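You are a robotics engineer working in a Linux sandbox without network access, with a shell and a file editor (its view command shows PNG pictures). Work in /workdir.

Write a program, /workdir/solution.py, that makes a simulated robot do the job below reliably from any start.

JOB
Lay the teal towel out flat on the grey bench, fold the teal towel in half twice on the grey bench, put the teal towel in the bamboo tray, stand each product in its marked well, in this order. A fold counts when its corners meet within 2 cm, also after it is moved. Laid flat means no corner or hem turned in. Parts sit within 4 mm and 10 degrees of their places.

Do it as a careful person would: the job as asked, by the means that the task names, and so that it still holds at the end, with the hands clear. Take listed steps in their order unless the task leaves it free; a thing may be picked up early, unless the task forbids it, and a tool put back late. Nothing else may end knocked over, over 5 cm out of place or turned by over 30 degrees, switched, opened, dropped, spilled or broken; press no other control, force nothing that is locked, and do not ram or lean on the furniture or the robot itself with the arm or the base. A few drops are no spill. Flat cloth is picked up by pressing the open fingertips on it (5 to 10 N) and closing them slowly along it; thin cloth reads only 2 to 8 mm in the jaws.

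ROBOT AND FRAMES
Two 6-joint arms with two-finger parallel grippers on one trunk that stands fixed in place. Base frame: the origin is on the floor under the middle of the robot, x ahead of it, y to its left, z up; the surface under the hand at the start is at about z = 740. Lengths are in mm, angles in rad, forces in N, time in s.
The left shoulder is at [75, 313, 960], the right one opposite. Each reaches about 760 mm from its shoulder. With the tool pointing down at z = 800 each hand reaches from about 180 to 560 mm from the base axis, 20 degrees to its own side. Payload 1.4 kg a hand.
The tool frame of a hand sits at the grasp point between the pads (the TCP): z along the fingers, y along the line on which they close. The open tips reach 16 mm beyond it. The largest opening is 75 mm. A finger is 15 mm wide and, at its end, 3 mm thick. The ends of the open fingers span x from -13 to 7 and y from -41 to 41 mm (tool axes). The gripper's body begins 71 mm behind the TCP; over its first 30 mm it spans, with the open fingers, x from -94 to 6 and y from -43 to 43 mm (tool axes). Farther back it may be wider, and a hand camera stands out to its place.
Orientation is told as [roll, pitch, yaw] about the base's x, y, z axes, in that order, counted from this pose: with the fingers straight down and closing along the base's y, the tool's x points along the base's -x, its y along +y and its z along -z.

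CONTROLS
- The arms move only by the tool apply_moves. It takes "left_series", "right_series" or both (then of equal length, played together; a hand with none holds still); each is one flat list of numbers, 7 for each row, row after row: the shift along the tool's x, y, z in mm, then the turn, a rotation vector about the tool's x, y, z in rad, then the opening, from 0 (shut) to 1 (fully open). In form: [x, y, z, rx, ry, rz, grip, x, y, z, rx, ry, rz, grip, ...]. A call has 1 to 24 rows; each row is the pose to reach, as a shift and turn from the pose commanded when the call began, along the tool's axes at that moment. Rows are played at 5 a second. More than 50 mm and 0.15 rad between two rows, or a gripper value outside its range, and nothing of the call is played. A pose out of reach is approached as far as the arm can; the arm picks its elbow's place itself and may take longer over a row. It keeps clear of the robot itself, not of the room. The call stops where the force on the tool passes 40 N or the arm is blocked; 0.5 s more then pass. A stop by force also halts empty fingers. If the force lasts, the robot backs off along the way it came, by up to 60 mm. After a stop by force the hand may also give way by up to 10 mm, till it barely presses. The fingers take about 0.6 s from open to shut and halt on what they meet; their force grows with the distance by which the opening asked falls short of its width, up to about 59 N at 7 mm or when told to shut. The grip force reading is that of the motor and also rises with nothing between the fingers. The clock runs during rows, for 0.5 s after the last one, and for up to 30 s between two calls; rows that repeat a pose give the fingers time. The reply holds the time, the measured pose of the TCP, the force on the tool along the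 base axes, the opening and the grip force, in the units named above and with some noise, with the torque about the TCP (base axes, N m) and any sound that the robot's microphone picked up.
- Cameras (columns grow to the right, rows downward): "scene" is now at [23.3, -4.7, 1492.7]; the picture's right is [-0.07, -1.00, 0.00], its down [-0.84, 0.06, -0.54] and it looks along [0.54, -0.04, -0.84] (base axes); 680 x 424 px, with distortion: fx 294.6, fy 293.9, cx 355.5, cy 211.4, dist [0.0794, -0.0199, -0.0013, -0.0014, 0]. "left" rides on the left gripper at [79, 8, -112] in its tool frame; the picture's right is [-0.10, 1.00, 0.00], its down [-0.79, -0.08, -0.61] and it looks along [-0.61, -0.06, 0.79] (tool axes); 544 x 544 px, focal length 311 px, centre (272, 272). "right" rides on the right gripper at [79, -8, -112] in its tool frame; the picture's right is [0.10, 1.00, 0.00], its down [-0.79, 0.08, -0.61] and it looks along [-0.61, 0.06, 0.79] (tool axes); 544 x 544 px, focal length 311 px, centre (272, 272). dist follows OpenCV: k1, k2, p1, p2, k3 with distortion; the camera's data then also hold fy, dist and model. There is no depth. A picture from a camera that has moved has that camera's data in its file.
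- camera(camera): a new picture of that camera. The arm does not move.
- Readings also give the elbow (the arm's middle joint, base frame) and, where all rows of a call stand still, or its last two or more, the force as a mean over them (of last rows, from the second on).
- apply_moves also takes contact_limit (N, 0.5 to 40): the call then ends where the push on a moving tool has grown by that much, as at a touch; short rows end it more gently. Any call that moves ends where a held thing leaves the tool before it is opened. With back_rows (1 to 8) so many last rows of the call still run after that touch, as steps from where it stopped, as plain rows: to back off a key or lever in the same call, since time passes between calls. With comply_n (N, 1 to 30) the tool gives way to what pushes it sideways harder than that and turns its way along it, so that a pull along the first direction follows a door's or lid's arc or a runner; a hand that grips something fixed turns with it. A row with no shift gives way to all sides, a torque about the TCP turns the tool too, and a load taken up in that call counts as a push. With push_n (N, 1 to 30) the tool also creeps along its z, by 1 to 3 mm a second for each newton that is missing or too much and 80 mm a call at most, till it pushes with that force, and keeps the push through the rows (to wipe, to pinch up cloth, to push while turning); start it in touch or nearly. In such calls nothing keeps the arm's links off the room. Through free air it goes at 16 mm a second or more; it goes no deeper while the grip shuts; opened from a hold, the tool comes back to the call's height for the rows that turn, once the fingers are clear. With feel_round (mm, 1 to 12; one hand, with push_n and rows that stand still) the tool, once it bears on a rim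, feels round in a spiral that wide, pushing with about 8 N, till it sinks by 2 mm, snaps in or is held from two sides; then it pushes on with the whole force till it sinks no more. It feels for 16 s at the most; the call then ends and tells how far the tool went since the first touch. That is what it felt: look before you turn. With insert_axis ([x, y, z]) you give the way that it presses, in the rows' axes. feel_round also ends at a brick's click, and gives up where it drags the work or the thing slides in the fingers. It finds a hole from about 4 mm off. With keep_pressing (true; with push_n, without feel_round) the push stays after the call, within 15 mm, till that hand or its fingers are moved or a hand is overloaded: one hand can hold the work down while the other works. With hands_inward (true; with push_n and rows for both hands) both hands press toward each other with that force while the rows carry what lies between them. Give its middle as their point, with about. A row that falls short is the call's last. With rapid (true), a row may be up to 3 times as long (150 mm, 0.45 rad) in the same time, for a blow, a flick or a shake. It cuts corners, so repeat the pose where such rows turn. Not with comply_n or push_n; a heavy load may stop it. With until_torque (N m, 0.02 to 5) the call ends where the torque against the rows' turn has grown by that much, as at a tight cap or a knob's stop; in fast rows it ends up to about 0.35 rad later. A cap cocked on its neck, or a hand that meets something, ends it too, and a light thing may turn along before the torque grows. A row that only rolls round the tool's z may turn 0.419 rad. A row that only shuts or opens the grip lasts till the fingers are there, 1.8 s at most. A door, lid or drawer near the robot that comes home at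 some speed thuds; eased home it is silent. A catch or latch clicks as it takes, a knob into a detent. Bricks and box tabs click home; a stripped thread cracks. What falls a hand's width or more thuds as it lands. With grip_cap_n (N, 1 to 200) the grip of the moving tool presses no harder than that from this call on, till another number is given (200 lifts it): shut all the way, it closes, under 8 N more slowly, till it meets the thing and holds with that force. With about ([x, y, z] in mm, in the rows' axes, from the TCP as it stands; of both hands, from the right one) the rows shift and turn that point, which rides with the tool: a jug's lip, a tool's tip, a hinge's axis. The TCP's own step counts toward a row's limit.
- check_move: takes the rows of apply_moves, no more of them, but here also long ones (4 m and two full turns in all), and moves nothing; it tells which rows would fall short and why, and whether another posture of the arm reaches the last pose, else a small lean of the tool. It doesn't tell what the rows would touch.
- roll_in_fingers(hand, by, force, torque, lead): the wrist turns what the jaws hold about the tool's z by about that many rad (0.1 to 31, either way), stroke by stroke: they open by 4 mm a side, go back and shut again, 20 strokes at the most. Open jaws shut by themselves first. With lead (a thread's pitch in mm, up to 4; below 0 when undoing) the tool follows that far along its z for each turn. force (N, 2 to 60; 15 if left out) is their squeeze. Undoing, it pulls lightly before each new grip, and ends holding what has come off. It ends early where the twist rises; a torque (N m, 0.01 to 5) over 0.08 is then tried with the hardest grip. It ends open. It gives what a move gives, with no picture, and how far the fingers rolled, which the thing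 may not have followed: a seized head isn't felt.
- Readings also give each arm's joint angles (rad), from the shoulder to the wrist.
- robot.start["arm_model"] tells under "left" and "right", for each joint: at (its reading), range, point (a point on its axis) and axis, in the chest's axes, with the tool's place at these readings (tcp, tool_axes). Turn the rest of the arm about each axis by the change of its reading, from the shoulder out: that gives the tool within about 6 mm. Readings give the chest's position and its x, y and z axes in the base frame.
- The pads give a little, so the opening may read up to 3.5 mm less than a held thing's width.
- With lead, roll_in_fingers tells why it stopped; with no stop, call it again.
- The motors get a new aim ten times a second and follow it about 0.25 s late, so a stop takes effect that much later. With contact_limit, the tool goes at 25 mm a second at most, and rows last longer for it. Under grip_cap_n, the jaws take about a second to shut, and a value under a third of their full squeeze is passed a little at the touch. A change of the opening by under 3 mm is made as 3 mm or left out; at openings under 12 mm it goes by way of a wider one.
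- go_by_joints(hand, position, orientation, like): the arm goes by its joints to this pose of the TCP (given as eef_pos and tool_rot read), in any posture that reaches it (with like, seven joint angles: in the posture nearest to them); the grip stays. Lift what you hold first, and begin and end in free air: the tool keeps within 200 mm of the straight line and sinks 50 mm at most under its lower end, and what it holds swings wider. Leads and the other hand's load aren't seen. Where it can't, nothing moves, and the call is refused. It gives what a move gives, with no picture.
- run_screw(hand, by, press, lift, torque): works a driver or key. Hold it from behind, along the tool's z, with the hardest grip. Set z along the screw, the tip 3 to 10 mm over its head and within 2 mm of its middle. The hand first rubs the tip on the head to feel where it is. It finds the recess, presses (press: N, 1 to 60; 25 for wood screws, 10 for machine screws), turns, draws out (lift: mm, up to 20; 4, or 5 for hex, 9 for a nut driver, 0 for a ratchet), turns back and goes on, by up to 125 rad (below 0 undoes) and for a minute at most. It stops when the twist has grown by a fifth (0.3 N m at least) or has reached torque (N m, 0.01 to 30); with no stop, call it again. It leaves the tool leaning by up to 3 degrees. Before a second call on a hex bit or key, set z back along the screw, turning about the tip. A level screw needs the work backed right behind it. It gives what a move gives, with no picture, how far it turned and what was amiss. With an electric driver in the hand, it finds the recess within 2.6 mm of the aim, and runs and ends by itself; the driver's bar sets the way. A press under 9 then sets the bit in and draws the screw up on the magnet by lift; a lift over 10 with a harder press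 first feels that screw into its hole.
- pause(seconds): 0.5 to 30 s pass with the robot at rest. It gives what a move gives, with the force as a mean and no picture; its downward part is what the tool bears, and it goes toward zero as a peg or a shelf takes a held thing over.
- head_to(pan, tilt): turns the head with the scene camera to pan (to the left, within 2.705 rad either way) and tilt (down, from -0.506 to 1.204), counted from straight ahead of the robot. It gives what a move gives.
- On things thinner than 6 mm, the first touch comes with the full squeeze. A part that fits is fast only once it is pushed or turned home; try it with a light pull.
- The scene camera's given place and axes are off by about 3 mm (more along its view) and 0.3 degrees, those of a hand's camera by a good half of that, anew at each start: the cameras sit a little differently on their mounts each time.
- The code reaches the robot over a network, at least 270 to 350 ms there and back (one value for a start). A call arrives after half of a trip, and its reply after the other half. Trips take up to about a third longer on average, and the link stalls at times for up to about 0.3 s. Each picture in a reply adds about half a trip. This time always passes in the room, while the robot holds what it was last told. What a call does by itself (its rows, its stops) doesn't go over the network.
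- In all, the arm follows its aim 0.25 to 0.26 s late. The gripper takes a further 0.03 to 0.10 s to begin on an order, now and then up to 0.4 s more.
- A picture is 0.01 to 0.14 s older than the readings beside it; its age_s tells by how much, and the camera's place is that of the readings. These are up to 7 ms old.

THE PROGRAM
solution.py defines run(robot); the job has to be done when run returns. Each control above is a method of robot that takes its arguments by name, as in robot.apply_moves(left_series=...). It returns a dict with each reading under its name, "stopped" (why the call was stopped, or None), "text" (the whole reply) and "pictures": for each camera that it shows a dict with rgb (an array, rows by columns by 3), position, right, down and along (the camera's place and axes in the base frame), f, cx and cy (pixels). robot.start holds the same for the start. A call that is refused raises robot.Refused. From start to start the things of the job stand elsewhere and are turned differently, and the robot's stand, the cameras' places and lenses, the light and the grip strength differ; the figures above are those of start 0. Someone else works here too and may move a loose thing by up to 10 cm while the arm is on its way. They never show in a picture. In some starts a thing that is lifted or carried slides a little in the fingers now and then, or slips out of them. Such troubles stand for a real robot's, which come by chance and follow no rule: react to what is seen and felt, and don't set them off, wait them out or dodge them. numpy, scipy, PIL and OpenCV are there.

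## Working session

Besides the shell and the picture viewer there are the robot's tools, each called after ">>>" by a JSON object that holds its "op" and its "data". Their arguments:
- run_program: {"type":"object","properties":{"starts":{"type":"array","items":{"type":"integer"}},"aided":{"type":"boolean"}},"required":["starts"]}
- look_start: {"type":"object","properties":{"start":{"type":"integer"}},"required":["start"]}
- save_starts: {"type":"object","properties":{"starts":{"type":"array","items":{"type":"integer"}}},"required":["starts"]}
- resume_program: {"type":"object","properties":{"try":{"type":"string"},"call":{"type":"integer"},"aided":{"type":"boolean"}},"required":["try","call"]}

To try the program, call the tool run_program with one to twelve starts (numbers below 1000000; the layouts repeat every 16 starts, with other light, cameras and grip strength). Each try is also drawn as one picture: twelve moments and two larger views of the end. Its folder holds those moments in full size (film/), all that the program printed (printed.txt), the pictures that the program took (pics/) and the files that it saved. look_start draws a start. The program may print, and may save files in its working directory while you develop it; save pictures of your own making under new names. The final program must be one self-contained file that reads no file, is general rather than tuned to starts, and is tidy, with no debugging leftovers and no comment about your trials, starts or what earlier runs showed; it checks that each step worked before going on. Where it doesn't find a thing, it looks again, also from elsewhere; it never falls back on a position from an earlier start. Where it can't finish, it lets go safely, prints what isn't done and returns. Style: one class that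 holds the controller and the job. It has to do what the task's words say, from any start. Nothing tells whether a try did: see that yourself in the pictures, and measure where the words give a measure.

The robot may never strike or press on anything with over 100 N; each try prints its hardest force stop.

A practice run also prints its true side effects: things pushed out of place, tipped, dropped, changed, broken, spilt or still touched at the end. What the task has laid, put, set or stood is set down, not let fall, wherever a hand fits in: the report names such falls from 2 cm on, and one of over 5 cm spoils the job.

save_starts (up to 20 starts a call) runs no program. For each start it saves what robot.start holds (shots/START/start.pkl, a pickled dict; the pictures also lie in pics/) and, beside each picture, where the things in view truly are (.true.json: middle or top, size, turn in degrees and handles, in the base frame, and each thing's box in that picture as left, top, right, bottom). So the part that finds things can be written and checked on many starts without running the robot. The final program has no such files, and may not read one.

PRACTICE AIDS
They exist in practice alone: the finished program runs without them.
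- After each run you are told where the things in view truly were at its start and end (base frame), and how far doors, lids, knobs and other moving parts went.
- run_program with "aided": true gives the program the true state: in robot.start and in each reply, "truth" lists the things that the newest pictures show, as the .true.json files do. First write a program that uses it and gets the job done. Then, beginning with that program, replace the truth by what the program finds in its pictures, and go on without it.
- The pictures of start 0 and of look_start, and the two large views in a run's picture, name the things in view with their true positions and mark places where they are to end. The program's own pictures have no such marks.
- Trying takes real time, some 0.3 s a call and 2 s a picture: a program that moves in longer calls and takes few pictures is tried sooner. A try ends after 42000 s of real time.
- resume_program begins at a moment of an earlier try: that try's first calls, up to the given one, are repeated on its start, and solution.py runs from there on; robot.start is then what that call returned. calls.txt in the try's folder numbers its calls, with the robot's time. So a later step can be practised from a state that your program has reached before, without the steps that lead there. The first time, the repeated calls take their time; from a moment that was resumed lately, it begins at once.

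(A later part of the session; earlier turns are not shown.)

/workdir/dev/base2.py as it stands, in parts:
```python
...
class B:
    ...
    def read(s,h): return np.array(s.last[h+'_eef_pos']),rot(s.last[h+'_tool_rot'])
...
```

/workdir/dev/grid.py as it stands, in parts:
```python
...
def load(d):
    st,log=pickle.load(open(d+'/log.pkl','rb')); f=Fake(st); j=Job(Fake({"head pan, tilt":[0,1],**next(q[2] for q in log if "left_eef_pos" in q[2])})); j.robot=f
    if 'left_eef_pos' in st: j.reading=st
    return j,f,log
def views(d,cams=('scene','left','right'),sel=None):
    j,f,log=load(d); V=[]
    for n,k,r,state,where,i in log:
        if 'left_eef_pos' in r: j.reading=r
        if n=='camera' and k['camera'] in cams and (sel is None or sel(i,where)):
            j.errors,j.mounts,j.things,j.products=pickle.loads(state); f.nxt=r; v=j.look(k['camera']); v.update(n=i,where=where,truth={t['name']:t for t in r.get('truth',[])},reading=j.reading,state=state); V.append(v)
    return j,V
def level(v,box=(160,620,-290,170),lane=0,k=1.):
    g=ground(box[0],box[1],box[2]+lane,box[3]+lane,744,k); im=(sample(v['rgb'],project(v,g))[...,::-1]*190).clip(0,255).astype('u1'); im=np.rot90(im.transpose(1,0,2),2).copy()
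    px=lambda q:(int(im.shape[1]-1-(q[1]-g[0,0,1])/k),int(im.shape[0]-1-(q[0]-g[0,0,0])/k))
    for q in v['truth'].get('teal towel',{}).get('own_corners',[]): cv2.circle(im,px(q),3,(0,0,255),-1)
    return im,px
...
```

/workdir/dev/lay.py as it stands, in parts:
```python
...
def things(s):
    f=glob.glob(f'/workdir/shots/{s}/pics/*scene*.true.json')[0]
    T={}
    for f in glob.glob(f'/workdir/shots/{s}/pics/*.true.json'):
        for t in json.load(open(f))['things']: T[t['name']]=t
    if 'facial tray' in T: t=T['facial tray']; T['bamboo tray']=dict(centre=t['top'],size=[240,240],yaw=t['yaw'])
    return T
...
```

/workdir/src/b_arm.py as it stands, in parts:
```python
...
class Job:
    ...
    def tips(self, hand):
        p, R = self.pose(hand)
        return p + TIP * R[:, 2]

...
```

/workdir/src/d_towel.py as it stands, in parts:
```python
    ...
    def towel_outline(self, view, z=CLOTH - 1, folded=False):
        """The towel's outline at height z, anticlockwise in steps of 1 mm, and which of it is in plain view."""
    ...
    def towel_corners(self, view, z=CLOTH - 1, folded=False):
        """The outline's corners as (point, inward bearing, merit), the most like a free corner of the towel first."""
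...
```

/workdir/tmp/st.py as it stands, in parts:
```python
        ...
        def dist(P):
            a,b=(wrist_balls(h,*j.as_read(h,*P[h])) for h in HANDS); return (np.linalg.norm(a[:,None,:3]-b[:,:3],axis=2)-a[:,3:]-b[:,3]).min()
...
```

>>> {"op": "run_program", "data": {"starts": [128,129,130,131,132,133,134,136,137,139,140,142], "aided": true}}

```text
start 128: the program ran to its end; ended at 481 s after 168 calls; force stops 0; side effects: none; picture: runs/069_start128/film.png
truly, at the start (base frame, mm): teal towel middle [404.0, 1.0, 758.0], its own corners [[280.0, -23.0, 743.0], [403.0, -98.0, 743.0], [526.0, -28.0, 743.0], [370.0, 110.0, 743.0]], 35% lying open; grey bench top [600.0, -55.0, 740.0], turned -90.0 degrees; facial tray top [399.0, -414.0, 745.0], turned -112.0 degrees; facial caddy middle [657.0, 210.0, 750.0], turned 38.0 degrees; small cleanser bottle middle [472.0, 266.0, 792.0], turned -85.0 degrees; small toner bottle middle [478.0, 199.0, 788.0], turned -85.0 degrees; small serum bottle middle [467.0, 334.0, 781.0], turned -85.0 degrees; small mask jar middle [410.0, 193.0, 769.0], turned -85.0 degrees; small cream jar middle [399.0, 329.0, 768.0], turned -85.0 degrees; small eye gel vial middle [405.0, 261.0, 776.0], turned -85.0 degrees; goods board middle [439.0, 264.0, 744.0], turned -85.0 degrees; bamboo tray middle [399.0, -414.0, 751.0], turned -112.0 degrees
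truly, at the end (base frame, mm): teal towel middle [419.0, -97.0, 756.0], its own corners [[263.0, -226.0, 771.0], [405.0, 21.0, 743.0], [445.0, -130.0, 743.0], [409.0, 7.0, 743.0]], 34% lying open; grey bench top [600.0, -55.0, 740.0], turned -90.0 degrees; facial tray top [399.0, -414.0, 745.0], turned -112.0 degrees; facial caddy middle [657.0, 210.0, 750.0], turned 38.0 degrees; small cleanser bottle middle [472.0, 266.0, 792.0], turned -85.0 degrees; small toner bottle middle [478.0, 199.0, 788.0], turned -85.0 degrees; small serum bottle middle [467.0, 334.0, 781.0], turned -85.0 degrees; small mask jar middle [410.0, 193.0, 769.0], turned -85.0 degrees; small cream jar middle [399.0, 329.0, 768.0], turned -85.0 degrees; small eye gel vial middle [405.0, 261.0, 776.0], turned -85.0 degrees; bamboo tray middle [399.0, -414.0, 751.0], turned -112.0 degrees; goods board middle [439.0, 264.0, 744.0], turned -85.0 degrees
90 97 f1 [[14,-1],[-20,21]] m32h-45 5.4 h0 3.8 h180 4.2

start 129: the program ran to its end; ended at 705 s after 272 calls; force stops 0; side effects: none; picture: runs/069_start129/film.png
truly, at the start (base frame, mm): teal towel middle [404.0, 1.0, 758.0], its own corners [[280.0, -23.0, 743.0], [403.0, -98.0, 743.0], [526.0, -28.0, 743.0], [370.0, 110.0, 743.0]], 35% lying open; grey bench top [600.0, -55.0, 740.0], turned -90.0 degrees; facial tray top [405.0, -368.0, 745.0], turned -71.0 degrees; facial caddy middle [634.0, 233.0, 750.0], turned 106.0 degrees; small cleanser bottle middle [462.0, 247.0, 792.0], turned -90.0 degrees; small toner bottle middle [463.0, 179.0, 788.0], turned -90.0 degrees; small serum bottle middle [461.0, 315.0, 781.0], turned -90.0 degrees; small mask jar middle [395.0, 178.0, 769.0], turned -90.0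 degrees; small cream jar middle [393.0, 314.0, 768.0], turned -90.0 degrees; small eye gel vial middle [394.0, 246.0, 776.0], turned -90.0 degrees; goods board middle [428.0, 247.0, 744.0], turned -90.0 degrees; bamboo tray middle [405.0, -368.0, 751.0], turned -71.0 degrees
truly, at the end (base frame, mm): teal towel middle [351.0, -33.0, 757.0], its own corners [[193.0, -167.0, 759.0], [370.0, 76.0, 757.0], [317.0, -34.0, 743.0], [351.0, 78.0, 746.0]], 31% lying open; grey bench top [600.0, -55.0, 740.0], turned -90.0 degrees; facial tray top [405.0, -368.0, 745.0], turned -71.0 degrees; facial caddy middle [634.0, 233.0, 750.0], turned 106.0 degrees; small cleanser bottle middle [463.0, 247.0, 792.0], turned -89.0 degrees; small toner bottle middle [464.0, 180.0, 788.0], turned -89.0 degrees; small serum bottle middle [462.0, 315.0, 781.0], turned -89.0 degrees; small mask jar middle [396.0, 178.0, 769.0], turned -89.0 degrees; small cream jar middle [394.0, 314.0, 768.0], turned -89.0 degrees; small eye gel vial middle [395.0, 246.0, 776.0], turned -89.0 degrees; bamboo tray middle [405.0, -368.0, 751.0], turned -71.0 degrees; goods board middle [429.0, 246.0, 744.0], turned -89.0 degrees
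82 98 f1 [[4,3],[-9,2]] m10 m5|f2 [[4,6],[-3,2],[-20,0]] 24|st [[3,3],[0,3],[-12,8]] 15|top 15.4 [[2,-10],[5,-11],[-1,-10]]|rh 10.0 [[11,-19],[9,-21],[13,-23]]|rs 3.3 [[0,0],[0,-1],[-2,-2]]|fd 8.8 [[-1,0],[-14,5],[-17,4]]|fs 6.8 [[0,1],[-1,0],[-2,0]]|h180 2.1 h180 5.2 h180 3.4

start 130: the program ran to its end; ended at 680 s after 259 calls; force stops 0; side effects: none; picture: runs/069_start130/film.png
truly, at the start (base frame, mm): teal towel middle [404.0, 1.0, 758.0], its own corners [[280.0, -23.0, 743.0], [403.0, -98.0, 743.0], [526.0, -28.0, 743.0], [370.0, 110.0, 743.0]], 35% lying open; grey bench top [600.0, -55.0, 740.0], turned -90.0 degrees; facial tray top [350.0, -352.0, 745.0], turned -75.0 degrees; facial caddy middle [654.0, 155.0, 750.0], turned 75.0 degrees; small cleanser bottle middle [466.0, 233.0, 792.0], turned -92.0 degrees; small toner bottle middle [464.0, 165.0, 788.0], turned -92.0 degrees; small serum bottle middle [467.0, 301.0, 781.0], turned -92.0 degrees; small mask jar middle [396.0, 167.0, 769.0], turned -92.0 degrees; small cream jar middle [399.0, 303.0, 768.0], turned -92.0 degrees; small eye gel vial middle [398.0, 235.0, 776.0], turned -92.0 degrees; goods board middle [432.0, 234.0, 744.0], turned -92.0 degrees; bamboo tray middle [350.0, -352.0, 751.0], turned -75.0 degrees
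truly, at the end (base frame, mm): teal towel middle [424.0, -67.0, 753.0], its own corners [[525.0, -61.0, 743.0], [451.0, -43.0, 743.0], [565.0, -106.0, 743.0], [276.0, -179.0, 757.0]], 41% lying open; grey bench top [600.0, -55.0, 740.0], turned -90.0 degrees; facial tray top [350.0, -352.0, 745.0], turned -75.0 degrees; facial caddy middle [654.0, 155.0, 750.0], turned 75.0 degrees; small cleanser bottle middle [466.0, 233.0, 792.0], turned -92.0 degrees; small toner bottle middle [464.0, 165.0, 788.0], turned -92.0 degrees; small serum bottle middle [467.0, 301.0, 781.0], turned -92.0 degrees; small mask jar middle [396.0, 167.0, 769.0], turned -92.0 degrees; small cream jar middle [399.0, 303.0, 768.0], turned -92.0 degrees; small eye gel vial middle [398.0, 235.0, 776.0], turned -92.0 degrees; bamboo tray middle [350.0, -352.0, 751.0], turned -75.0 degrees; goods board middle [432.0, 234.0, 744.0], turned -92.0 degrees
97 f1 [[9,-3],[-17,11]] m22 m2|f2 [[10,-2],[0,6],[-15,5]] 26|st [[9,-3],[2,4],[-16,14]] 30|fd 8.4 [[1,0],[1,-1],[-6,0]]|fs 7.4 [[1,0],[2,1],[4,0]]|top 13.9 [[0,-1],[9,-13],[9,-19]]|rh 15.5 [[20,-23],[20,-18],[21,-16]]|rs 7.4 [[-6,-8],[-8,-9],[-5,-7]]|h-45 3.4 h0 5.6 h0 4.7

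start 131: the program ran to its end; ended at 713 s after 286 calls; force stops 1, the hardest at 40 N; side effects: none; picture: runs/069_start131/film.png
truly, at the start (base frame, mm): teal towel middle [404.0, 1.0, 758.0], its own corners [[280.0, -23.0, 743.0], [403.0, -98.0, 743.0], [526.0, -28.0, 743.0], [370.0, 110.0, 743.0]], 35% lying open; grey bench top [600.0, -55.0, 740.0], turned -90.0 degrees; facial tray top [434.0, -433.0, 745.0], turned -121.0 degrees; facial caddy middle [640.0, 126.0, 750.0], turned -130.0 degrees; small cleanser bottle middle [474.0, 276.0, 792.0], turned -84.0 degrees; small toner bottle middle [482.0, 208.0, 788.0], turned -84.0 degrees; small serum bottle middle [467.0, 344.0, 781.0], turned -84.0 degrees; small mask jar middle [414.0, 201.0, 769.0], turned -84.0 degrees; small cream jar middle [399.0, 336.0, 768.0], turned -84.0 degrees; small eye gel vial middle [407.0, 268.0, 776.0], turned -84.0 degrees; goods board middle [441.0, 272.0, 744.0], turned -84.0 degrees
truly, at the end (base frame, mm): teal towel middle [407.0, -121.0, 753.0], its own corners [[451.0, -54.0, 764.0], [450.0, -147.0, 743.0], [498.0, -66.0, 759.0], [262.0, -248.0, 767.0]], 39% lying open; grey bench top [600.0, -55.0, 740.0], turned -90.0 degrees; facial tray top [434.0, -433.0, 745.0], turned -121.0 degrees; facial caddy middle [640.0, 126.0, 750.0], turned -130.0 degrees; small cleanser bottle middle [474.0, 276.0, 792.0], turned -84.0 degrees; small toner bottle middle [482.0, 208.0, 788.0], turned -84.0 degrees; small serum bottle middle [467.0, 344.0, 781.0], turned -84.0 degrees; small mask jar middle [414.0, 201.0, 769.0], turned -84.0 degrees; small cream jar middle [399.0, 336.0, 768.0], turned -84.0 degrees; small eye gel vial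 middle [407.0, 268.0, 776.0], turned -84.0 degrees; bamboo tray middle [434.0, -433.0, 751.0], turned -121.0 degrees; goods board middle [441.0, 272.0, 744.0], turned -84.0 degrees
95 98 f1 [[9,0],[-8,1]] m10 m4|f2 [[7,0],[2,11],[-15,6]] 22|st [[7,0],[2,12],[-14,14]] 25|rs 0 [[0,0],[0,-1],[0,-1]]|fd 17.1 [[0,0],[0,0],[-4,0]]|fs 7.4 [[0,-1],[0,-1],[-4,-1]]|top 14.9 [[-2,-2],[1,-12],[-7,-8]]|rh 13.9 [[1,0],[1,-1],[3,6]]|h45 4.7 h45 4.0 h180 5.0

start 132: the program ran to its end; ended at 726 s after 278 calls; force stops 0; side effects: none; picture: runs/069_start132/film.png
truly, at the start (base frame, mm): teal towel middle [404.0, 1.0, 758.0], its own corners [[280.0, -23.0, 743.0], [403.0, -98.0, 743.0], [526.0, -28.0, 743.0], [370.0, 110.0, 743.0]], 35% lying open; grey bench top [600.0, -55.0, 740.0], turned -90.0 degrees; facial tray top [365.0, -434.0, 745.0], turned -77.0 degrees; facial caddy middle [647.0, 181.0, 750.0], turned 169.0 degrees; small cleanser bottle middle [468.0, 219.0, 792.0], turned -97.0 degrees; small toner bottle middle [460.0, 152.0, 788.0], turned -97.0 degrees; small serum bottle middle [477.0, 287.0, 781.0], turned -97.0 degrees; small mask jar middle [392.0, 160.0, 769.0], turned -97.0 degrees; small cream jar middle [409.0, 295.0, 768.0], turned -97.0 degrees; small eye gel vial middle [401.0, 228.0, 776.0], turned -97.0 degrees; goods board middle [435.0, 224.0, 744.0], turned -97.0 degrees; bamboo tray middle [365.0, -434.0, 751.0], turned -77.0 degrees
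truly, at the end (base frame, mm): teal towel middle [413.0, -94.0, 753.0], its own corners [[347.0, 36.0, 754.0], [553.0, 53.0, 743.0], [392.0, -111.0, 746.0], [271.0, -246.0, 743.0]], 59% lying open; grey bench top [600.0, -55.0, 740.0], turned -90.0 degrees; facial tray top [365.0, -434.0, 745.0], turned -77.0 degrees; facial caddy middle [647.0, 181.0, 750.0], turned 169.0 degrees; small cleanser bottle middle [468.0, 219.0, 792.0], turned -97.0 degrees; small toner bottle middle [460.0, 152.0, 788.0], turned -97.0 degrees; small serum bottle middle [477.0, 287.0, 781.0], turned -97.0 degrees; small mask jar middle [392.0, 160.0, 769.0], turned -97.0 degrees; small cream jar middle [409.0, 295.0, 768.0], turned -97.0 degrees; small eye gel vial middle [401.0, 228.0, 776.0], turned -97.0 degrees; bamboo tray middle [365.0, -434.0, 751.0], turned -77.0 degrees; goods board middle [435.0, 224.0, 744.0], turned -97.0 degrees
90 97 f1 [[8,2],[-8,8]] m11 m4|f2 [[8,5],[7,3],[-2,-3]] 12|st [[8,4],[10,4],[0,1]] 10|fs 7.1 [[0,-1],[-1,-1],[-13,2]]|top 14.7 [[-3,-2],[-1,-2],[-9,3]]|rh 13.8 [[1,0],[5,-3],[14,0]]|rs 4.6 [[1,1],[6,-6],[5,-22]]|fd 8.1 [[-2,0],[-1,1],[-1,0]]|h0 6.0 h180 4.6 h45 8.1

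start 133: the program ran to its end; ended at 702 s after 281 calls; force stops 0; side effects: none; picture: runs/069_start133/film.png
truly, at the start (base frame, mm): teal towel middle [404.0, 1.0, 758.0], its own corners [[280.0, -23.0, 743.0], [403.0, -98.0, 743.0], [526.0, -28.0, 743.0], [370.0, 110.0, 743.0]], 35% lying open; grey bench top [600.0, -55.0, 740.0], turned -90.0 degrees; facial tray top [400.0, -438.0, 745.0], turned -100.0 degrees; facial caddy middle [677.0, 196.0, 750.0], turned 147.0 degrees; small cleanser bottle middle [485.0, 214.0, 792.0], turned -98.0 degrees; small toner bottle middle [476.0, 147.0, 788.0], turned -98.0 degrees; small serum bottle middle [495.0, 282.0, 781.0], turned -98.0 degrees; small mask jar middle [408.0, 157.0, 769.0], turned -98.0 degrees; small cream jar middle [427.0, 291.0, 768.0], turned -98.0 degrees; small eye gel vial middle [418.0, 224.0, 776.0], turned -98.0 degrees; goods board middle [452.0, 219.0, 744.0], turned -98.0 degrees; bamboo tray middle [400.0, -438.0, 751.0], turned -100.0 degrees
truly, at the end (base frame, mm): teal towel middle [393.0, -52.0, 752.0], its own corners [[418.0, -54.0, 743.0], [301.0, -227.0, 749.0], [422.0, -142.0, 747.0], [469.0, 82.0, 743.0]], 49% lying open; grey bench top [600.0, -55.0, 740.0], turned -90.0 degrees; facial tray top [400.0, -438.0, 745.0], turned -100.0 degrees; facial caddy middle [677.0, 196.0, 750.0], turned 147.0 degrees; small cleanser bottle middle [484.0, 215.0, 792.0], turned -99.0 degrees; small toner bottle middle [474.0, 148.0, 788.0], turned -99.0 degrees; small serum bottle middle [494.0, 282.0, 781.0], turned -99.0 degrees; small mask jar middle [407.0, 158.0, 769.0], turned -99.0 degrees; small cream jar middle [427.0, 293.0, 768.0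], turned -99.0 degrees; small eye gel vial middle [416.0, 225.0, 776.0], turned -99.0 degrees; bamboo tray middle [400.0, -438.0, 751.0], turned -100.0 degrees; goods board middle [449.0, 220.0, 744.0], turned -99.0 degrees
86 93 94 96 f1 [[8,-7],[18,-12]] m24 m15|f2 [[8,-5],[-20,-17],[-10,-7]] 30|st [[9,-6],[-14,-4],[-7,-5]] 23|fd 9.9 [[0,0],[-13,4],[0,2]]|fs 6.2 [[0,0],[2,1],[-1,1]]|top 12.8 [[25,-56],[20,-34],[26,-43]]|h0 4.6 h45 3.5 h-45 4.0

start 134: the program ran to its end; ended at 760 s after 291 calls; force stops 0; side effects: none; picture: runs/069_start134/film.png
truly, at the start (base frame, mm): teal towel middle [404.0, 1.0, 758.0], its own corners [[280.0, -23.0, 743.0], [403.0, -98.0, 743.0], [526.0, -28.0, 743.0], [370.0, 110.0, 743.0]], 35% lying open; grey bench top [600.0, -55.0, 740.0], turned -90.0 degrees; facial tray top [407.0, -379.0, 745.0], turned -73.0 degrees; facial caddy middle [656.0, 152.0, 750.0], turned 155.0 degrees; small cleanser bottle middle [472.0, 240.0, 792.0], turned -99.0 degrees; small toner bottle middle [461.0, 173.0, 788.0], turned -99.0 degrees; small serum bottle middle [482.0, 307.0, 781.0], turned -99.0 degrees; small mask jar middle [394.0, 183.0, 769.0], turned -99.0 degrees; small cream jar middle [415.0, 318.0, 768.0], turned -99.0 degrees; small eye gel vial middle [404.0, 251.0, 776.0], turned -99.0 degrees; bamboo tray middle [407.0, -379.0, 751.0], turned -73.0 degrees; goods board middle [438.0, 245.0, 744.0], turned -99.0 degrees
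truly, at the end (base frame, mm): teal towel middle [423.0, -101.0, 754.0], its own corners [[414.0, 22.0, 743.0], [480.0, -126.0, 743.0], [386.0, -100.0, 743.0], [279.0, -232.0, 779.0]], 41% lying open; grey bench top [600.0, -55.0, 740.0], turned -90.0 degrees; facial tray top [407.0, -379.0, 745.0], turned -73.0 degrees; facial caddy middle [656.0, 152.0, 750.0], turned 155.0 degrees; small cleanser bottle middle [472.0, 240.0, 792.0], turned -99.0 degrees; small toner bottle middle [461.0, 173.0, 788.0], turned -99.0 degrees; small serum bottle middle [482.0, 307.0, 781.0], turned -99.0 degrees; small mask jar middle [394.0, 183.0, 769.0], turned -99.0 degrees; small cream jar middle [415.0, 318.0, 768.0], turned -99.0 degrees; small eye gel vial middle [404.0, 251.0, 776.0], turned -99.0 degrees; bamboo tray middle [407.0, -379.0, 751.0], turned -73.0 degrees; goods board middle [438.0, 245.0, 744.0], turned -99.0 degrees
82 90 91 98 100 f1 [[10,-5],[-13,9]] m17 m13|f2 [[9,-2],[9,-8],[-15,-20]] 30|st [[9,-5],[8,-10],[-3,-5]] 12|fd 8.8 [[0,0],[-1,0],[-5,-1]]|fs 7.0 [[1,0],[0,1],[-3,2]]|top 13.2 [[15,-16],[18,-13],[16,-12]]|rh 13.9 [[10,-8],[8,-2],[5,4]]|rs 4.2 [[2,1],[6,-10],[8,-11]]|h-45 3.5 h-45 6.2 h0 4.0

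start 136: the program ran to its end; ended at 663 s after 262 calls; force stops 0; side effects: none; picture: runs/069_start136/film.png
truly, at the start (base frame, mm): teal towel middle [404.0, 1.0, 758.0], its own corners [[280.0, -23.0, 743.0], [403.0, -98.0, 743.0], [526.0, -28.0, 743.0], [370.0, 110.0, 743.0]], 35% lying open; grey bench top [600.0, -55.0, 740.0], turned -90.0 degrees; facial tray top [355.0, -404.0, 745.0], turned -66.0 degrees; facial caddy middle [671.0, 267.0, 750.0], turned -167.0 degrees; small cleanser bottle middle [465.0, 250.0, 792.0], turned -95.0 degrees; small toner bottle middle [458.0, 182.0, 788.0], turned -95.0 degrees; small serum bottle middle [471.0, 318.0, 781.0], turned -95.0 degrees; small mask jar middle [391.0, 189.0, 769.0], turned -95.0 degrees; small cream jar middle [403.0, 324.0, 768.0], turned -95.0 degrees; small eye gel vial middle [397.0, 256.0, 776.0], turned -95.0 degrees; goods board middle [431.0, 253.0, 744.0], turned -95.0 degrees
truly, at the end (base frame, mm): teal towel middle [411.0, -83.0, 760.0], its own corners [[441.0, -74.0, 743.0], [419.0, 40.0, 745.0], [276.0, -215.0, 764.0], [423.0, 27.0, 743.0]], 28% lying open; grey bench top [600.0, -55.0, 740.0], turned -90.0 degrees; facial tray top [355.0, -404.0, 745.0], turned -66.0 degrees; facial caddy middle [671.0, 267.0, 750.0], turned -167.0 degrees; small cleanser bottle middle [465.0, 250.0, 792.0], turned -95.0 degrees; small toner bottle middle [458.0, 182.0, 788.0], turned -95.0 degrees; small serum bottle middle [471.0, 318.0, 781.0], turned -95.0 degrees; small mask jar middle [391.0, 189.0, 769.0], turned -95.0 degrees; small cream jar middle [403.0, 324.0, 768.0], turned -95.0 degrees; small eye gel vial middle [397.0, 256.0, 776.0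], turned -95.0 degrees; bamboo tray middle [355.0, -404.0, 751.0], turned -66.0 degrees; goods board middle [431.0, 253.0, 744.0], turned -95.0 degrees
90 97 f1 [[8,-2],[-6,1]] m7 m3|f2 [[8,0],[4,-6],[-12,-6]] 20|st [[8,-3],[7,-7],[-9,-2]] 17|fs 7.8 [[-1,0],[2,-1],[-3,-2]]|top 16.7 [[8,-19],[7,-22],[-3,-12]]|rh 16.1 [[-1,-3],[-1,-1],[-10,4]]|rs 7.0 [[-2,-1],[0,-22],[9,-21]]|fd 0 [[0,0],[0,0],[0,0]]|h180 4.0 h0 4.6 h180 2.9

start 137: the program ran to its end; ended at 375 s after 120 calls; force stops 0; side effects: none; picture: runs/069_start137/film.png
truly, at the start (base frame, mm): teal towel middle [404.0, -49.0, 758.0], its own corners [[280.0, -73.0, 743.0], [403.0, -148.0, 743.0], [526.0, -78.0, 743.0], [370.0, 60.0, 743.0]], 35% lying open; grey bench top [600.0, -105.0, 740.0], turned -90.0 degrees; facial tray top [383.0, -418.0, 745.0], turned -87.0 degrees; facial caddy middle [637.0, 105.0, 750.0], turned -6.0 degrees; small cleanser bottle middle [482.0, 204.0, 792.0], turned -89.0 degrees; small toner bottle middle [483.0, 136.0, 788.0], turned -89.0 degrees; small serum bottle middle [480.0, 272.0, 781.0], turned -89.0 degrees; small mask jar middle [415.0, 135.0, 769.0], turned -89.0 degrees; small cream jar middle [412.0, 271.0, 768.0], turned -89.0 degrees; small eye gel vial middle [414.0, 203.0, 776.0], turned -89.0 degrees; bamboo tray middle [383.0, -418.0, 751.0], turned -87.0 degrees; goods board middle [448.0, 204.0, 744.0], turned -89.0 degrees
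truly, at the end (base frame, mm): teal towel middle [459.0, -110.0, 755.0], its own corners [[486.0, -100.0, 743.0], [519.0, -110.0, 758.0], [493.0, -17.0, 743.0], [336.0, -220.0, 750.0]], 41% lying open; grey bench top [600.0, -105.0, 740.0], turned -90.0 degrees; facial tray top [383.0, -418.0, 745.0], turned -87.0 degrees; facial caddy middle [637.0, 105.0, 750.0], turned -6.0 degrees; small cleanser bottle middle [482.0, 204.0, 792.0], turned -89.0 degrees; small toner bottle middle [483.0, 136.0, 788.0], turned -89.0 degrees; small serum bottle middle [480.0, 272.0, 781.0], turned -89.0 degrees; small mask jar middle [415.0, 135.0, 769.0], turned -89.0 degrees; small cream jar middle [412.0, 271.0, 768.0], turned -89.0 degrees; small eye gel vial middle [414.0, 203.0, 776.0], turned -89.0 degrees; bamboo tray middle [383.0, -418.0, 751.0], turned -87.0 degrees; goods board middle [448.0, 204.0, 744.0], turned -89.0 degrees
h-45 2.4 h-45 4.2 h-45 2.2

start 139: the program ran to its end; ended at 686 s after 280 calls; force stops 0; side effects: none; picture: runs/069_start139/film.png
truly, at the start (base frame, mm): teal towel middle [404.0, 1.0, 758.0], its own corners [[280.0, -23.0, 743.0], [403.0, -98.0, 743.0], [526.0, -28.0, 743.0], [370.0, 110.0, 743.0]], 35% lying open; grey bench top [600.0, -55.0, 740.0], turned -90.0 degrees; facial tray top [324.0, -349.0, 745.0], turned -85.0 degrees; facial caddy middle [637.0, 150.0, 750.0], turned 8.0 degrees; small cleanser bottle middle [469.0, 241.0, 792.0], turned -84.0 degrees; small toner bottle middle [476.0, 174.0, 788.0], turned -84.0 degrees; small serum bottle middle [453.0, 383.0, 752.0], turned -172.0 degrees; small mask jar middle [408.0, 167.0, 769.0], turned -84.0 degrees; small cream jar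 middle [394.0, 302.0, 768.0], turned -84.0 degrees; small eye gel vial middle [401.0, 235.0, 776.0], turned -84.0 degrees; goods board middle [435.0, 238.0, 744.0], turned -84.0 degrees; bamboo tray middle [324.0, -349.0, 751.0], turned -85.0 degrees
truly, at the end (base frame, mm): teal towel middle [434.0, -98.0, 758.0], its own corners [[541.0, -42.0, 745.0], [414.0, 13.0, 743.0], [290.0, -172.0, 743.0], [409.0, -53.0, 743.0]], 32% lying open; grey bench top [600.0, -55.0, 740.0], turned -90.0 degrees; facial tray top [340.0, -339.0, 745.0], turned -77.0 degrees; facial caddy middle [637.0, 150.0, 750.0], turned 8.0 degrees; small cleanser bottle middle [469.0, 241.0, 792.0], turned -84.0 degrees; small toner bottle middle [476.0, 174.0, 788.0], turned -84.0 degrees; small serum bottle middle [453.0, 383.0, 752.0], turned -172.0 degrees; small mask jar middle [408.0, 167.0, 769.0], turned -84.0 degrees; small cream jar middle [394.0, 302.0, 768.0], turned -84.0 degrees; small eye gel vial middle [401.0, 235.0, 776.0], turned -84.0 degrees; bamboo tray middle [340.0, -339.0, 751.0], turned -77.0 degrees; goods board middle [435.0, 238.0, 744.0], turned -84.0 degrees
75 95 99 f1 [[3,2],[-9,1]] m10 m3|f2 [[3,5],[7,8],[-6,0]] 15|st [[3,5],[8,8],[-2,7]] 11|rh 9.2 [[1,0],[1,-1],[-6,2]]|rs 9.5 [[-1,0],[1,-4],[-1,-3]]|fd 8.4 [[-3,-1],[-4,-3],[-10,-5]]|fs 7.3 [[0,0],[0,0],[0,-1]]|top 15.4 [[0,-11],[4,-27],[-6,-21]]|h-45 5.0 h0 3.1 h180 4.2

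start 140: the program ran to its end; ended at 723 s after 282 calls; force stops 0; side effects: none; picture: runs/069_start140/film.png
truly, at the start (base frame, mm): teal towel middle [404.0, -49.0, 758.0], its own corners [[280.0, -73.0, 743.0], [403.0, -148.0, 743.0], [526.0, -78.0, 743.0], [370.0, 60.0, 743.0]], 35% lying open; grey bench top [600.0, -105.0, 740.0], turned -90.0 degrees; facial tray top [448.0, -420.0, 745.0], turned -120.0 degrees; facial caddy middle [647.0, 178.0, 750.0], turned 140.0 degrees; small cleanser bottle middle [469.0, 192.0, 792.0], turned -101.0 degrees; small toner bottle middle [456.0, 125.0, 788.0], turned -101.0 degrees; small serum bottle middle [482.0, 258.0, 781.0], turned -101.0 degrees; small mask jar middle [390.0, 137.0, 769.0], turned -101.0 degrees; small cream jar middle [415.0, 271.0, 768.0], turned -101.0 degrees; small eye gel vial middle [402.0, 204.0, 776.0], turned -101.0 degrees; goods board middle [436.0, 198.0, 744.0], turned -101.0 degrees; bamboo tray middle [448.0, -420.0, 751.0], turned -120.0 degrees
truly, at the end (base frame, mm): teal towel middle [427.0, -110.0, 756.0], its own corners [[388.0, -102.0, 743.0], [571.0, 23.0, 743.0], [498.0, -80.0, 760.0], [269.0, -222.0, 743.0]], 38% lying open; grey bench top [600.0, -105.0, 740.0], turned -90.0 degrees; facial tray top [448.0, -420.0, 745.0], turned -120.0 degrees; facial caddy middle [647.0, 178.0, 750.0], turned 140.0 degrees; small cleanser bottle middle [469.0, 192.0, 792.0], turned -101.0 degrees; small toner bottle middle [456.0, 125.0, 788.0], turned -101.0 degrees; small serum bottle middle [482.0, 258.0, 781.0], turned -101.0 degrees; small mask jar middle [390.0, 137.0, 769.0], turned -101.0 degrees; small cream jar middle [415.0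, 271.0, 768.0], turned -101.0 degrees; small eye gel vial middle [402.0, 204.0, 776.0], turned -101.0 degrees; bamboo tray middle [448.0, -420.0, 751.0], turned -120.0 degrees; goods board middle [436.0, 198.0, 744.0], turned -101.0 degrees
93 97 f1 [[5,6],[-14,4]] m17 m7|f2 [[6,6],[12,-2],[-5,-4]] 17|st [[6,7],[11,-2],[-2,-3]] 13|fd 8.8 [[0,0],[0,0],[-7,-3]]|fs 8.0 [[0,0],[0,0],[-2,0]]|top 15.0 [[1,-9],[8,-19],[-2,-7]]|rh 8.0 [[-1,-2],[0,0],[3,-4]]|rs 4.2 [[1,1],[4,-10],[8,-6]]|h180 3.5 h180 4.2 h0 4.9

start 142: the program ran to its end; ended at 740 s after 271 calls; force stops 0; side effects: none; picture: runs/069_start142/film.png
truly, at the start (base frame, mm): teal towel middle [404.0, 1.0, 758.0], its own corners [[280.0, -23.0, 743.0], [403.0, -98.0, 743.0], [526.0, -28.0, 743.0], [370.0, 110.0, 743.0]], 35% lying open; grey bench top [600.0, -55.0, 740.0], turned -90.0 degrees; facial caddy middle [658.0, 205.0, 750.0], turned 89.0 degrees; small cleanser bottle middle [487.0, 266.0, 792.0], turned -91.0 degrees; small toner bottle middle [485.0, 198.0, 788.0], turned -91.0 degrees; small serum bottle middle [488.0, 334.0, 781.0], turned -91.0 degrees; small mask jar middle [417.0, 200.0, 769.0], turned -91.0 degrees; small cream jar middle [420.0, 336.0, 768.0], turned -91.0 degrees; small eye gel vial middle [419.0, 268.0, 776.0], turned -91.0 degrees; goods board middle [453.0, 267.0, 744.0], turned -91.0 degrees
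truly, at the end (base frame, mm): teal towel middle [375.0, -32.0, 754.0], its own corners [[445.0, 4.0, 768.0], [320.0, -211.0, 743.0], [413.0, 73.0, 763.0], [355.0, 52.0, 743.0]], 36% lying open; grey bench top [600.0, -55.0, 740.0], turned -90.0 degrees; facial tray top [448.0, -449.0, 745.0], turned -80.0 degrees; facial caddy middle [658.0, 205.0, 750.0], turned 89.0 degrees; small cleanser bottle middle [487.0, 266.0, 792.0], turned -91.0 degrees; small toner bottle middle [485.0, 198.0, 788.0], turned -91.0 degrees; small serum bottle middle [488.0, 334.0, 781.0], turned -91.0 degrees; small mask jar middle [417.0, 200.0, 769.0], turned -91.0 degrees; small cream jar middle [420.0, 336.0, 768.0], turned -91.0 degrees; small eye gel vial middle [419.0, 268.0, 776.0], turned -91.0 degrees; bamboo tray middle [448.0, -449.0, 751.0], turned -80.0 degrees; goods board middle [453.0, 267.0, 744.0], turned -91.0 degrees
81 98 f1 [[4,1],[-11,4]] m12 m4|f2 [[5,3],[3,7],[-6,3]] 11|st [[5,3],[3,8],[-6,8]] 11|top 15.6 [[1,-11],[-1,2],[-5,4]]|rh 9.0 [[14,-19],[20,-24],[13,-16]]|rs 3.5 [[0,-2],[-2,-9],[1,-12]]|fd 9.0 [[-2,1],[-11,-2],[-12,-5]]|fs 7.0 [[-1,-1],[0,-1],[-2,-1]]|h45 6.2 h180 4.3 h45 3.9
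```

```bash
cd /workdir && cat > tmp/hg.py <<'E'
import sys
exec(open('/workdir/dev/grid.py').read().split("if __name__")[0])
R=[]
for d in sorted(glob.glob(f'/workdir/runs/{sys.argv[1]}*')):
    H={int(l.split()[1]):l.split()[2:] for l in open(d+'/out.txt') if l.startswith('HANG')}
    j,V=views(d,('scene',),lambda i,w:i in H)
    for v in V:
        j.reading=v['reading']; j.errors,j.mounts,j.things,j.products=pickle.loads(v['state'])
        t=v['truth'].get('teal towel')
        if not t: continue
        T=np.array(t['own_corners']); tp=j.tips('right'); dist=np.linalg.norm(T-tp,axis=1); k=dist.argmin()
        out,plain=j.towel_outline(v); cs=j.towel_corners(v)
        im,px=level(v,box=(160,660,-270,230),lane=j.things['bench'][1])
        R.append(dict(d=d[-3:],n=v['n'],par=[float(x) for x in H[v['n']]],T=np.roll(T,-k,0),tips=tp,nheld=(dist<60).sum(),out=out,plain=plain,cs=cs,im=im,y0=j.things['bench'][1],view={k:v[k] for k in('rgb','eye','axes','focal','centre','dist','clear')}))
pickle.dump(R,open(f'/workdir/tmp/hg{sys.argv[1]}.pkl','wb')); print(len(R))
E
python3 tmp/hg.py 069 && cat > tmp/hg2.py <<'E'
import pickle,numpy as np,sys
R=pickle.load(open('/workdir/tmp/hg069.pkl','rb'))
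rows=[]
for r in R:
    T=r['T']; ok=[]
    for k in (1,3,2):
        alone=np.linalg.norm(np.delete(T,k,0)[:,:2]-T[k,:2],axis=1).min()>25
        ok.append(alone and any(np.linalg.norm(c[0][:2]-T[k,:2])<12 and c[2]>-5 for c in r['cs']))
    rows.append(r['par']+[r['nheld'],ok[0] or ok[1],ok[2]])
A=np.array(rows,float); print(len(A),'held',np.bincount(A[:,6].astype(int)))
A=A[A[:,6]==1]; print('adj',A[:,7].mean(),'opp',A[:,8].mean())
for name,col in (('twist',0),('tilt',2),('kind',3),('n',5)):
    print(name,{int(v):(int(A[A[:,col]==v,7].sum()),int((A[:,col]==v).sum())) for v in np.unique(A[:,col])})
for t in (0,45,-45,180):
    print(t,[(a,int(A[m,7].sum()),int(m.sum())) for a in range(-55,135,38) for m in [(A[:,0]==t)&(A[:,1]>=a)&(A[:,1]<a+38)]])
s='';last=None
for r,a in zip(R,rows):
    if a[5]==0: s+=' %s/%d/%.1f:'%(r['d'],a[0],a[4])
    s+='X' if a[6]!=1 else '1' if a[7] else '.'
print(s)
E
python3 tmp/hg2.py
```

```text
243
243 held [  7 202  34]
adj 0.29207920792079206 opp 0.3118811881188119
twist {-45: (15, 47), 0: (13, 56), 45: (1, 20), 180: (30, 79)}
tilt {-20: (20, 67), 0: (21, 61), 25: (18, 74)}
kind {0: (15, 52), 1: (16, 67), 2: (28, 83)}
n {0: (9, 27), 1: (11, 28), 2: (6, 29), 3: (11, 30), 4: (8, 30), 5: (9, 29), 6: (5, 29)}
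0 [(-55, 3, 12), (-17, 2, 8), (21, 3, 10), (59, 4, 13), (97, 1, 13)]
45 [(-55, 1, 8), (-17, 0, 1), (21, 0, 3), (59, 0, 4), (97, 0, 4)]
-45 [(-55, 3, 7), (-17, 3, 7), (21, 1, 11), (59, 2, 11), (97, 6, 11)]
180 [(-55, 4, 10), (-17, 7, 14), (21, 10, 17), (59, 4, 18), (97, 5, 20)]
 128/-45/5.4:....... 128/0/3.8:....... 128/180/3.8:....... 129/180/1.9:.1..11. 129/180/5.1:.1..... 129/180/3.3:..1.... 130/-45/3.1:.11..1. 130/0/5.0:..11... 130/0/4.7:1.....1 131/45/4.7:XXXXXXX 131/45/3.4:...1... 131/180/5.0:1...... 132/0/4.6:XXXXXXX 132/180/4.4:1.1..1. 132/45/7.4:X...... 133/0/4.3:1...... 133/45/3.4:XXXXXXX 133/-45/2.6:1...... 134/-45/3.5:...1111 134/-45/4.4:11.1. 134/0/3.7:11.1..1 136/180/2.7:.1.111. 136/0/2.3:1...1.. 136/180/2.9:.1...1. 137/-45/2.2:.1111.. 137/-45/4.1:....... 139/-45/2.8:XXXXXXX 139/0/2.8:.1.1... 139/180/3.9:1111111 140/180/3.5:XXX1111 140/180/4.2:.1..... 140/0/4.5:....... 142/45/6.2:XXXXXXX 142/180/3.5:XX.111. 142/45/3.5:.......
```

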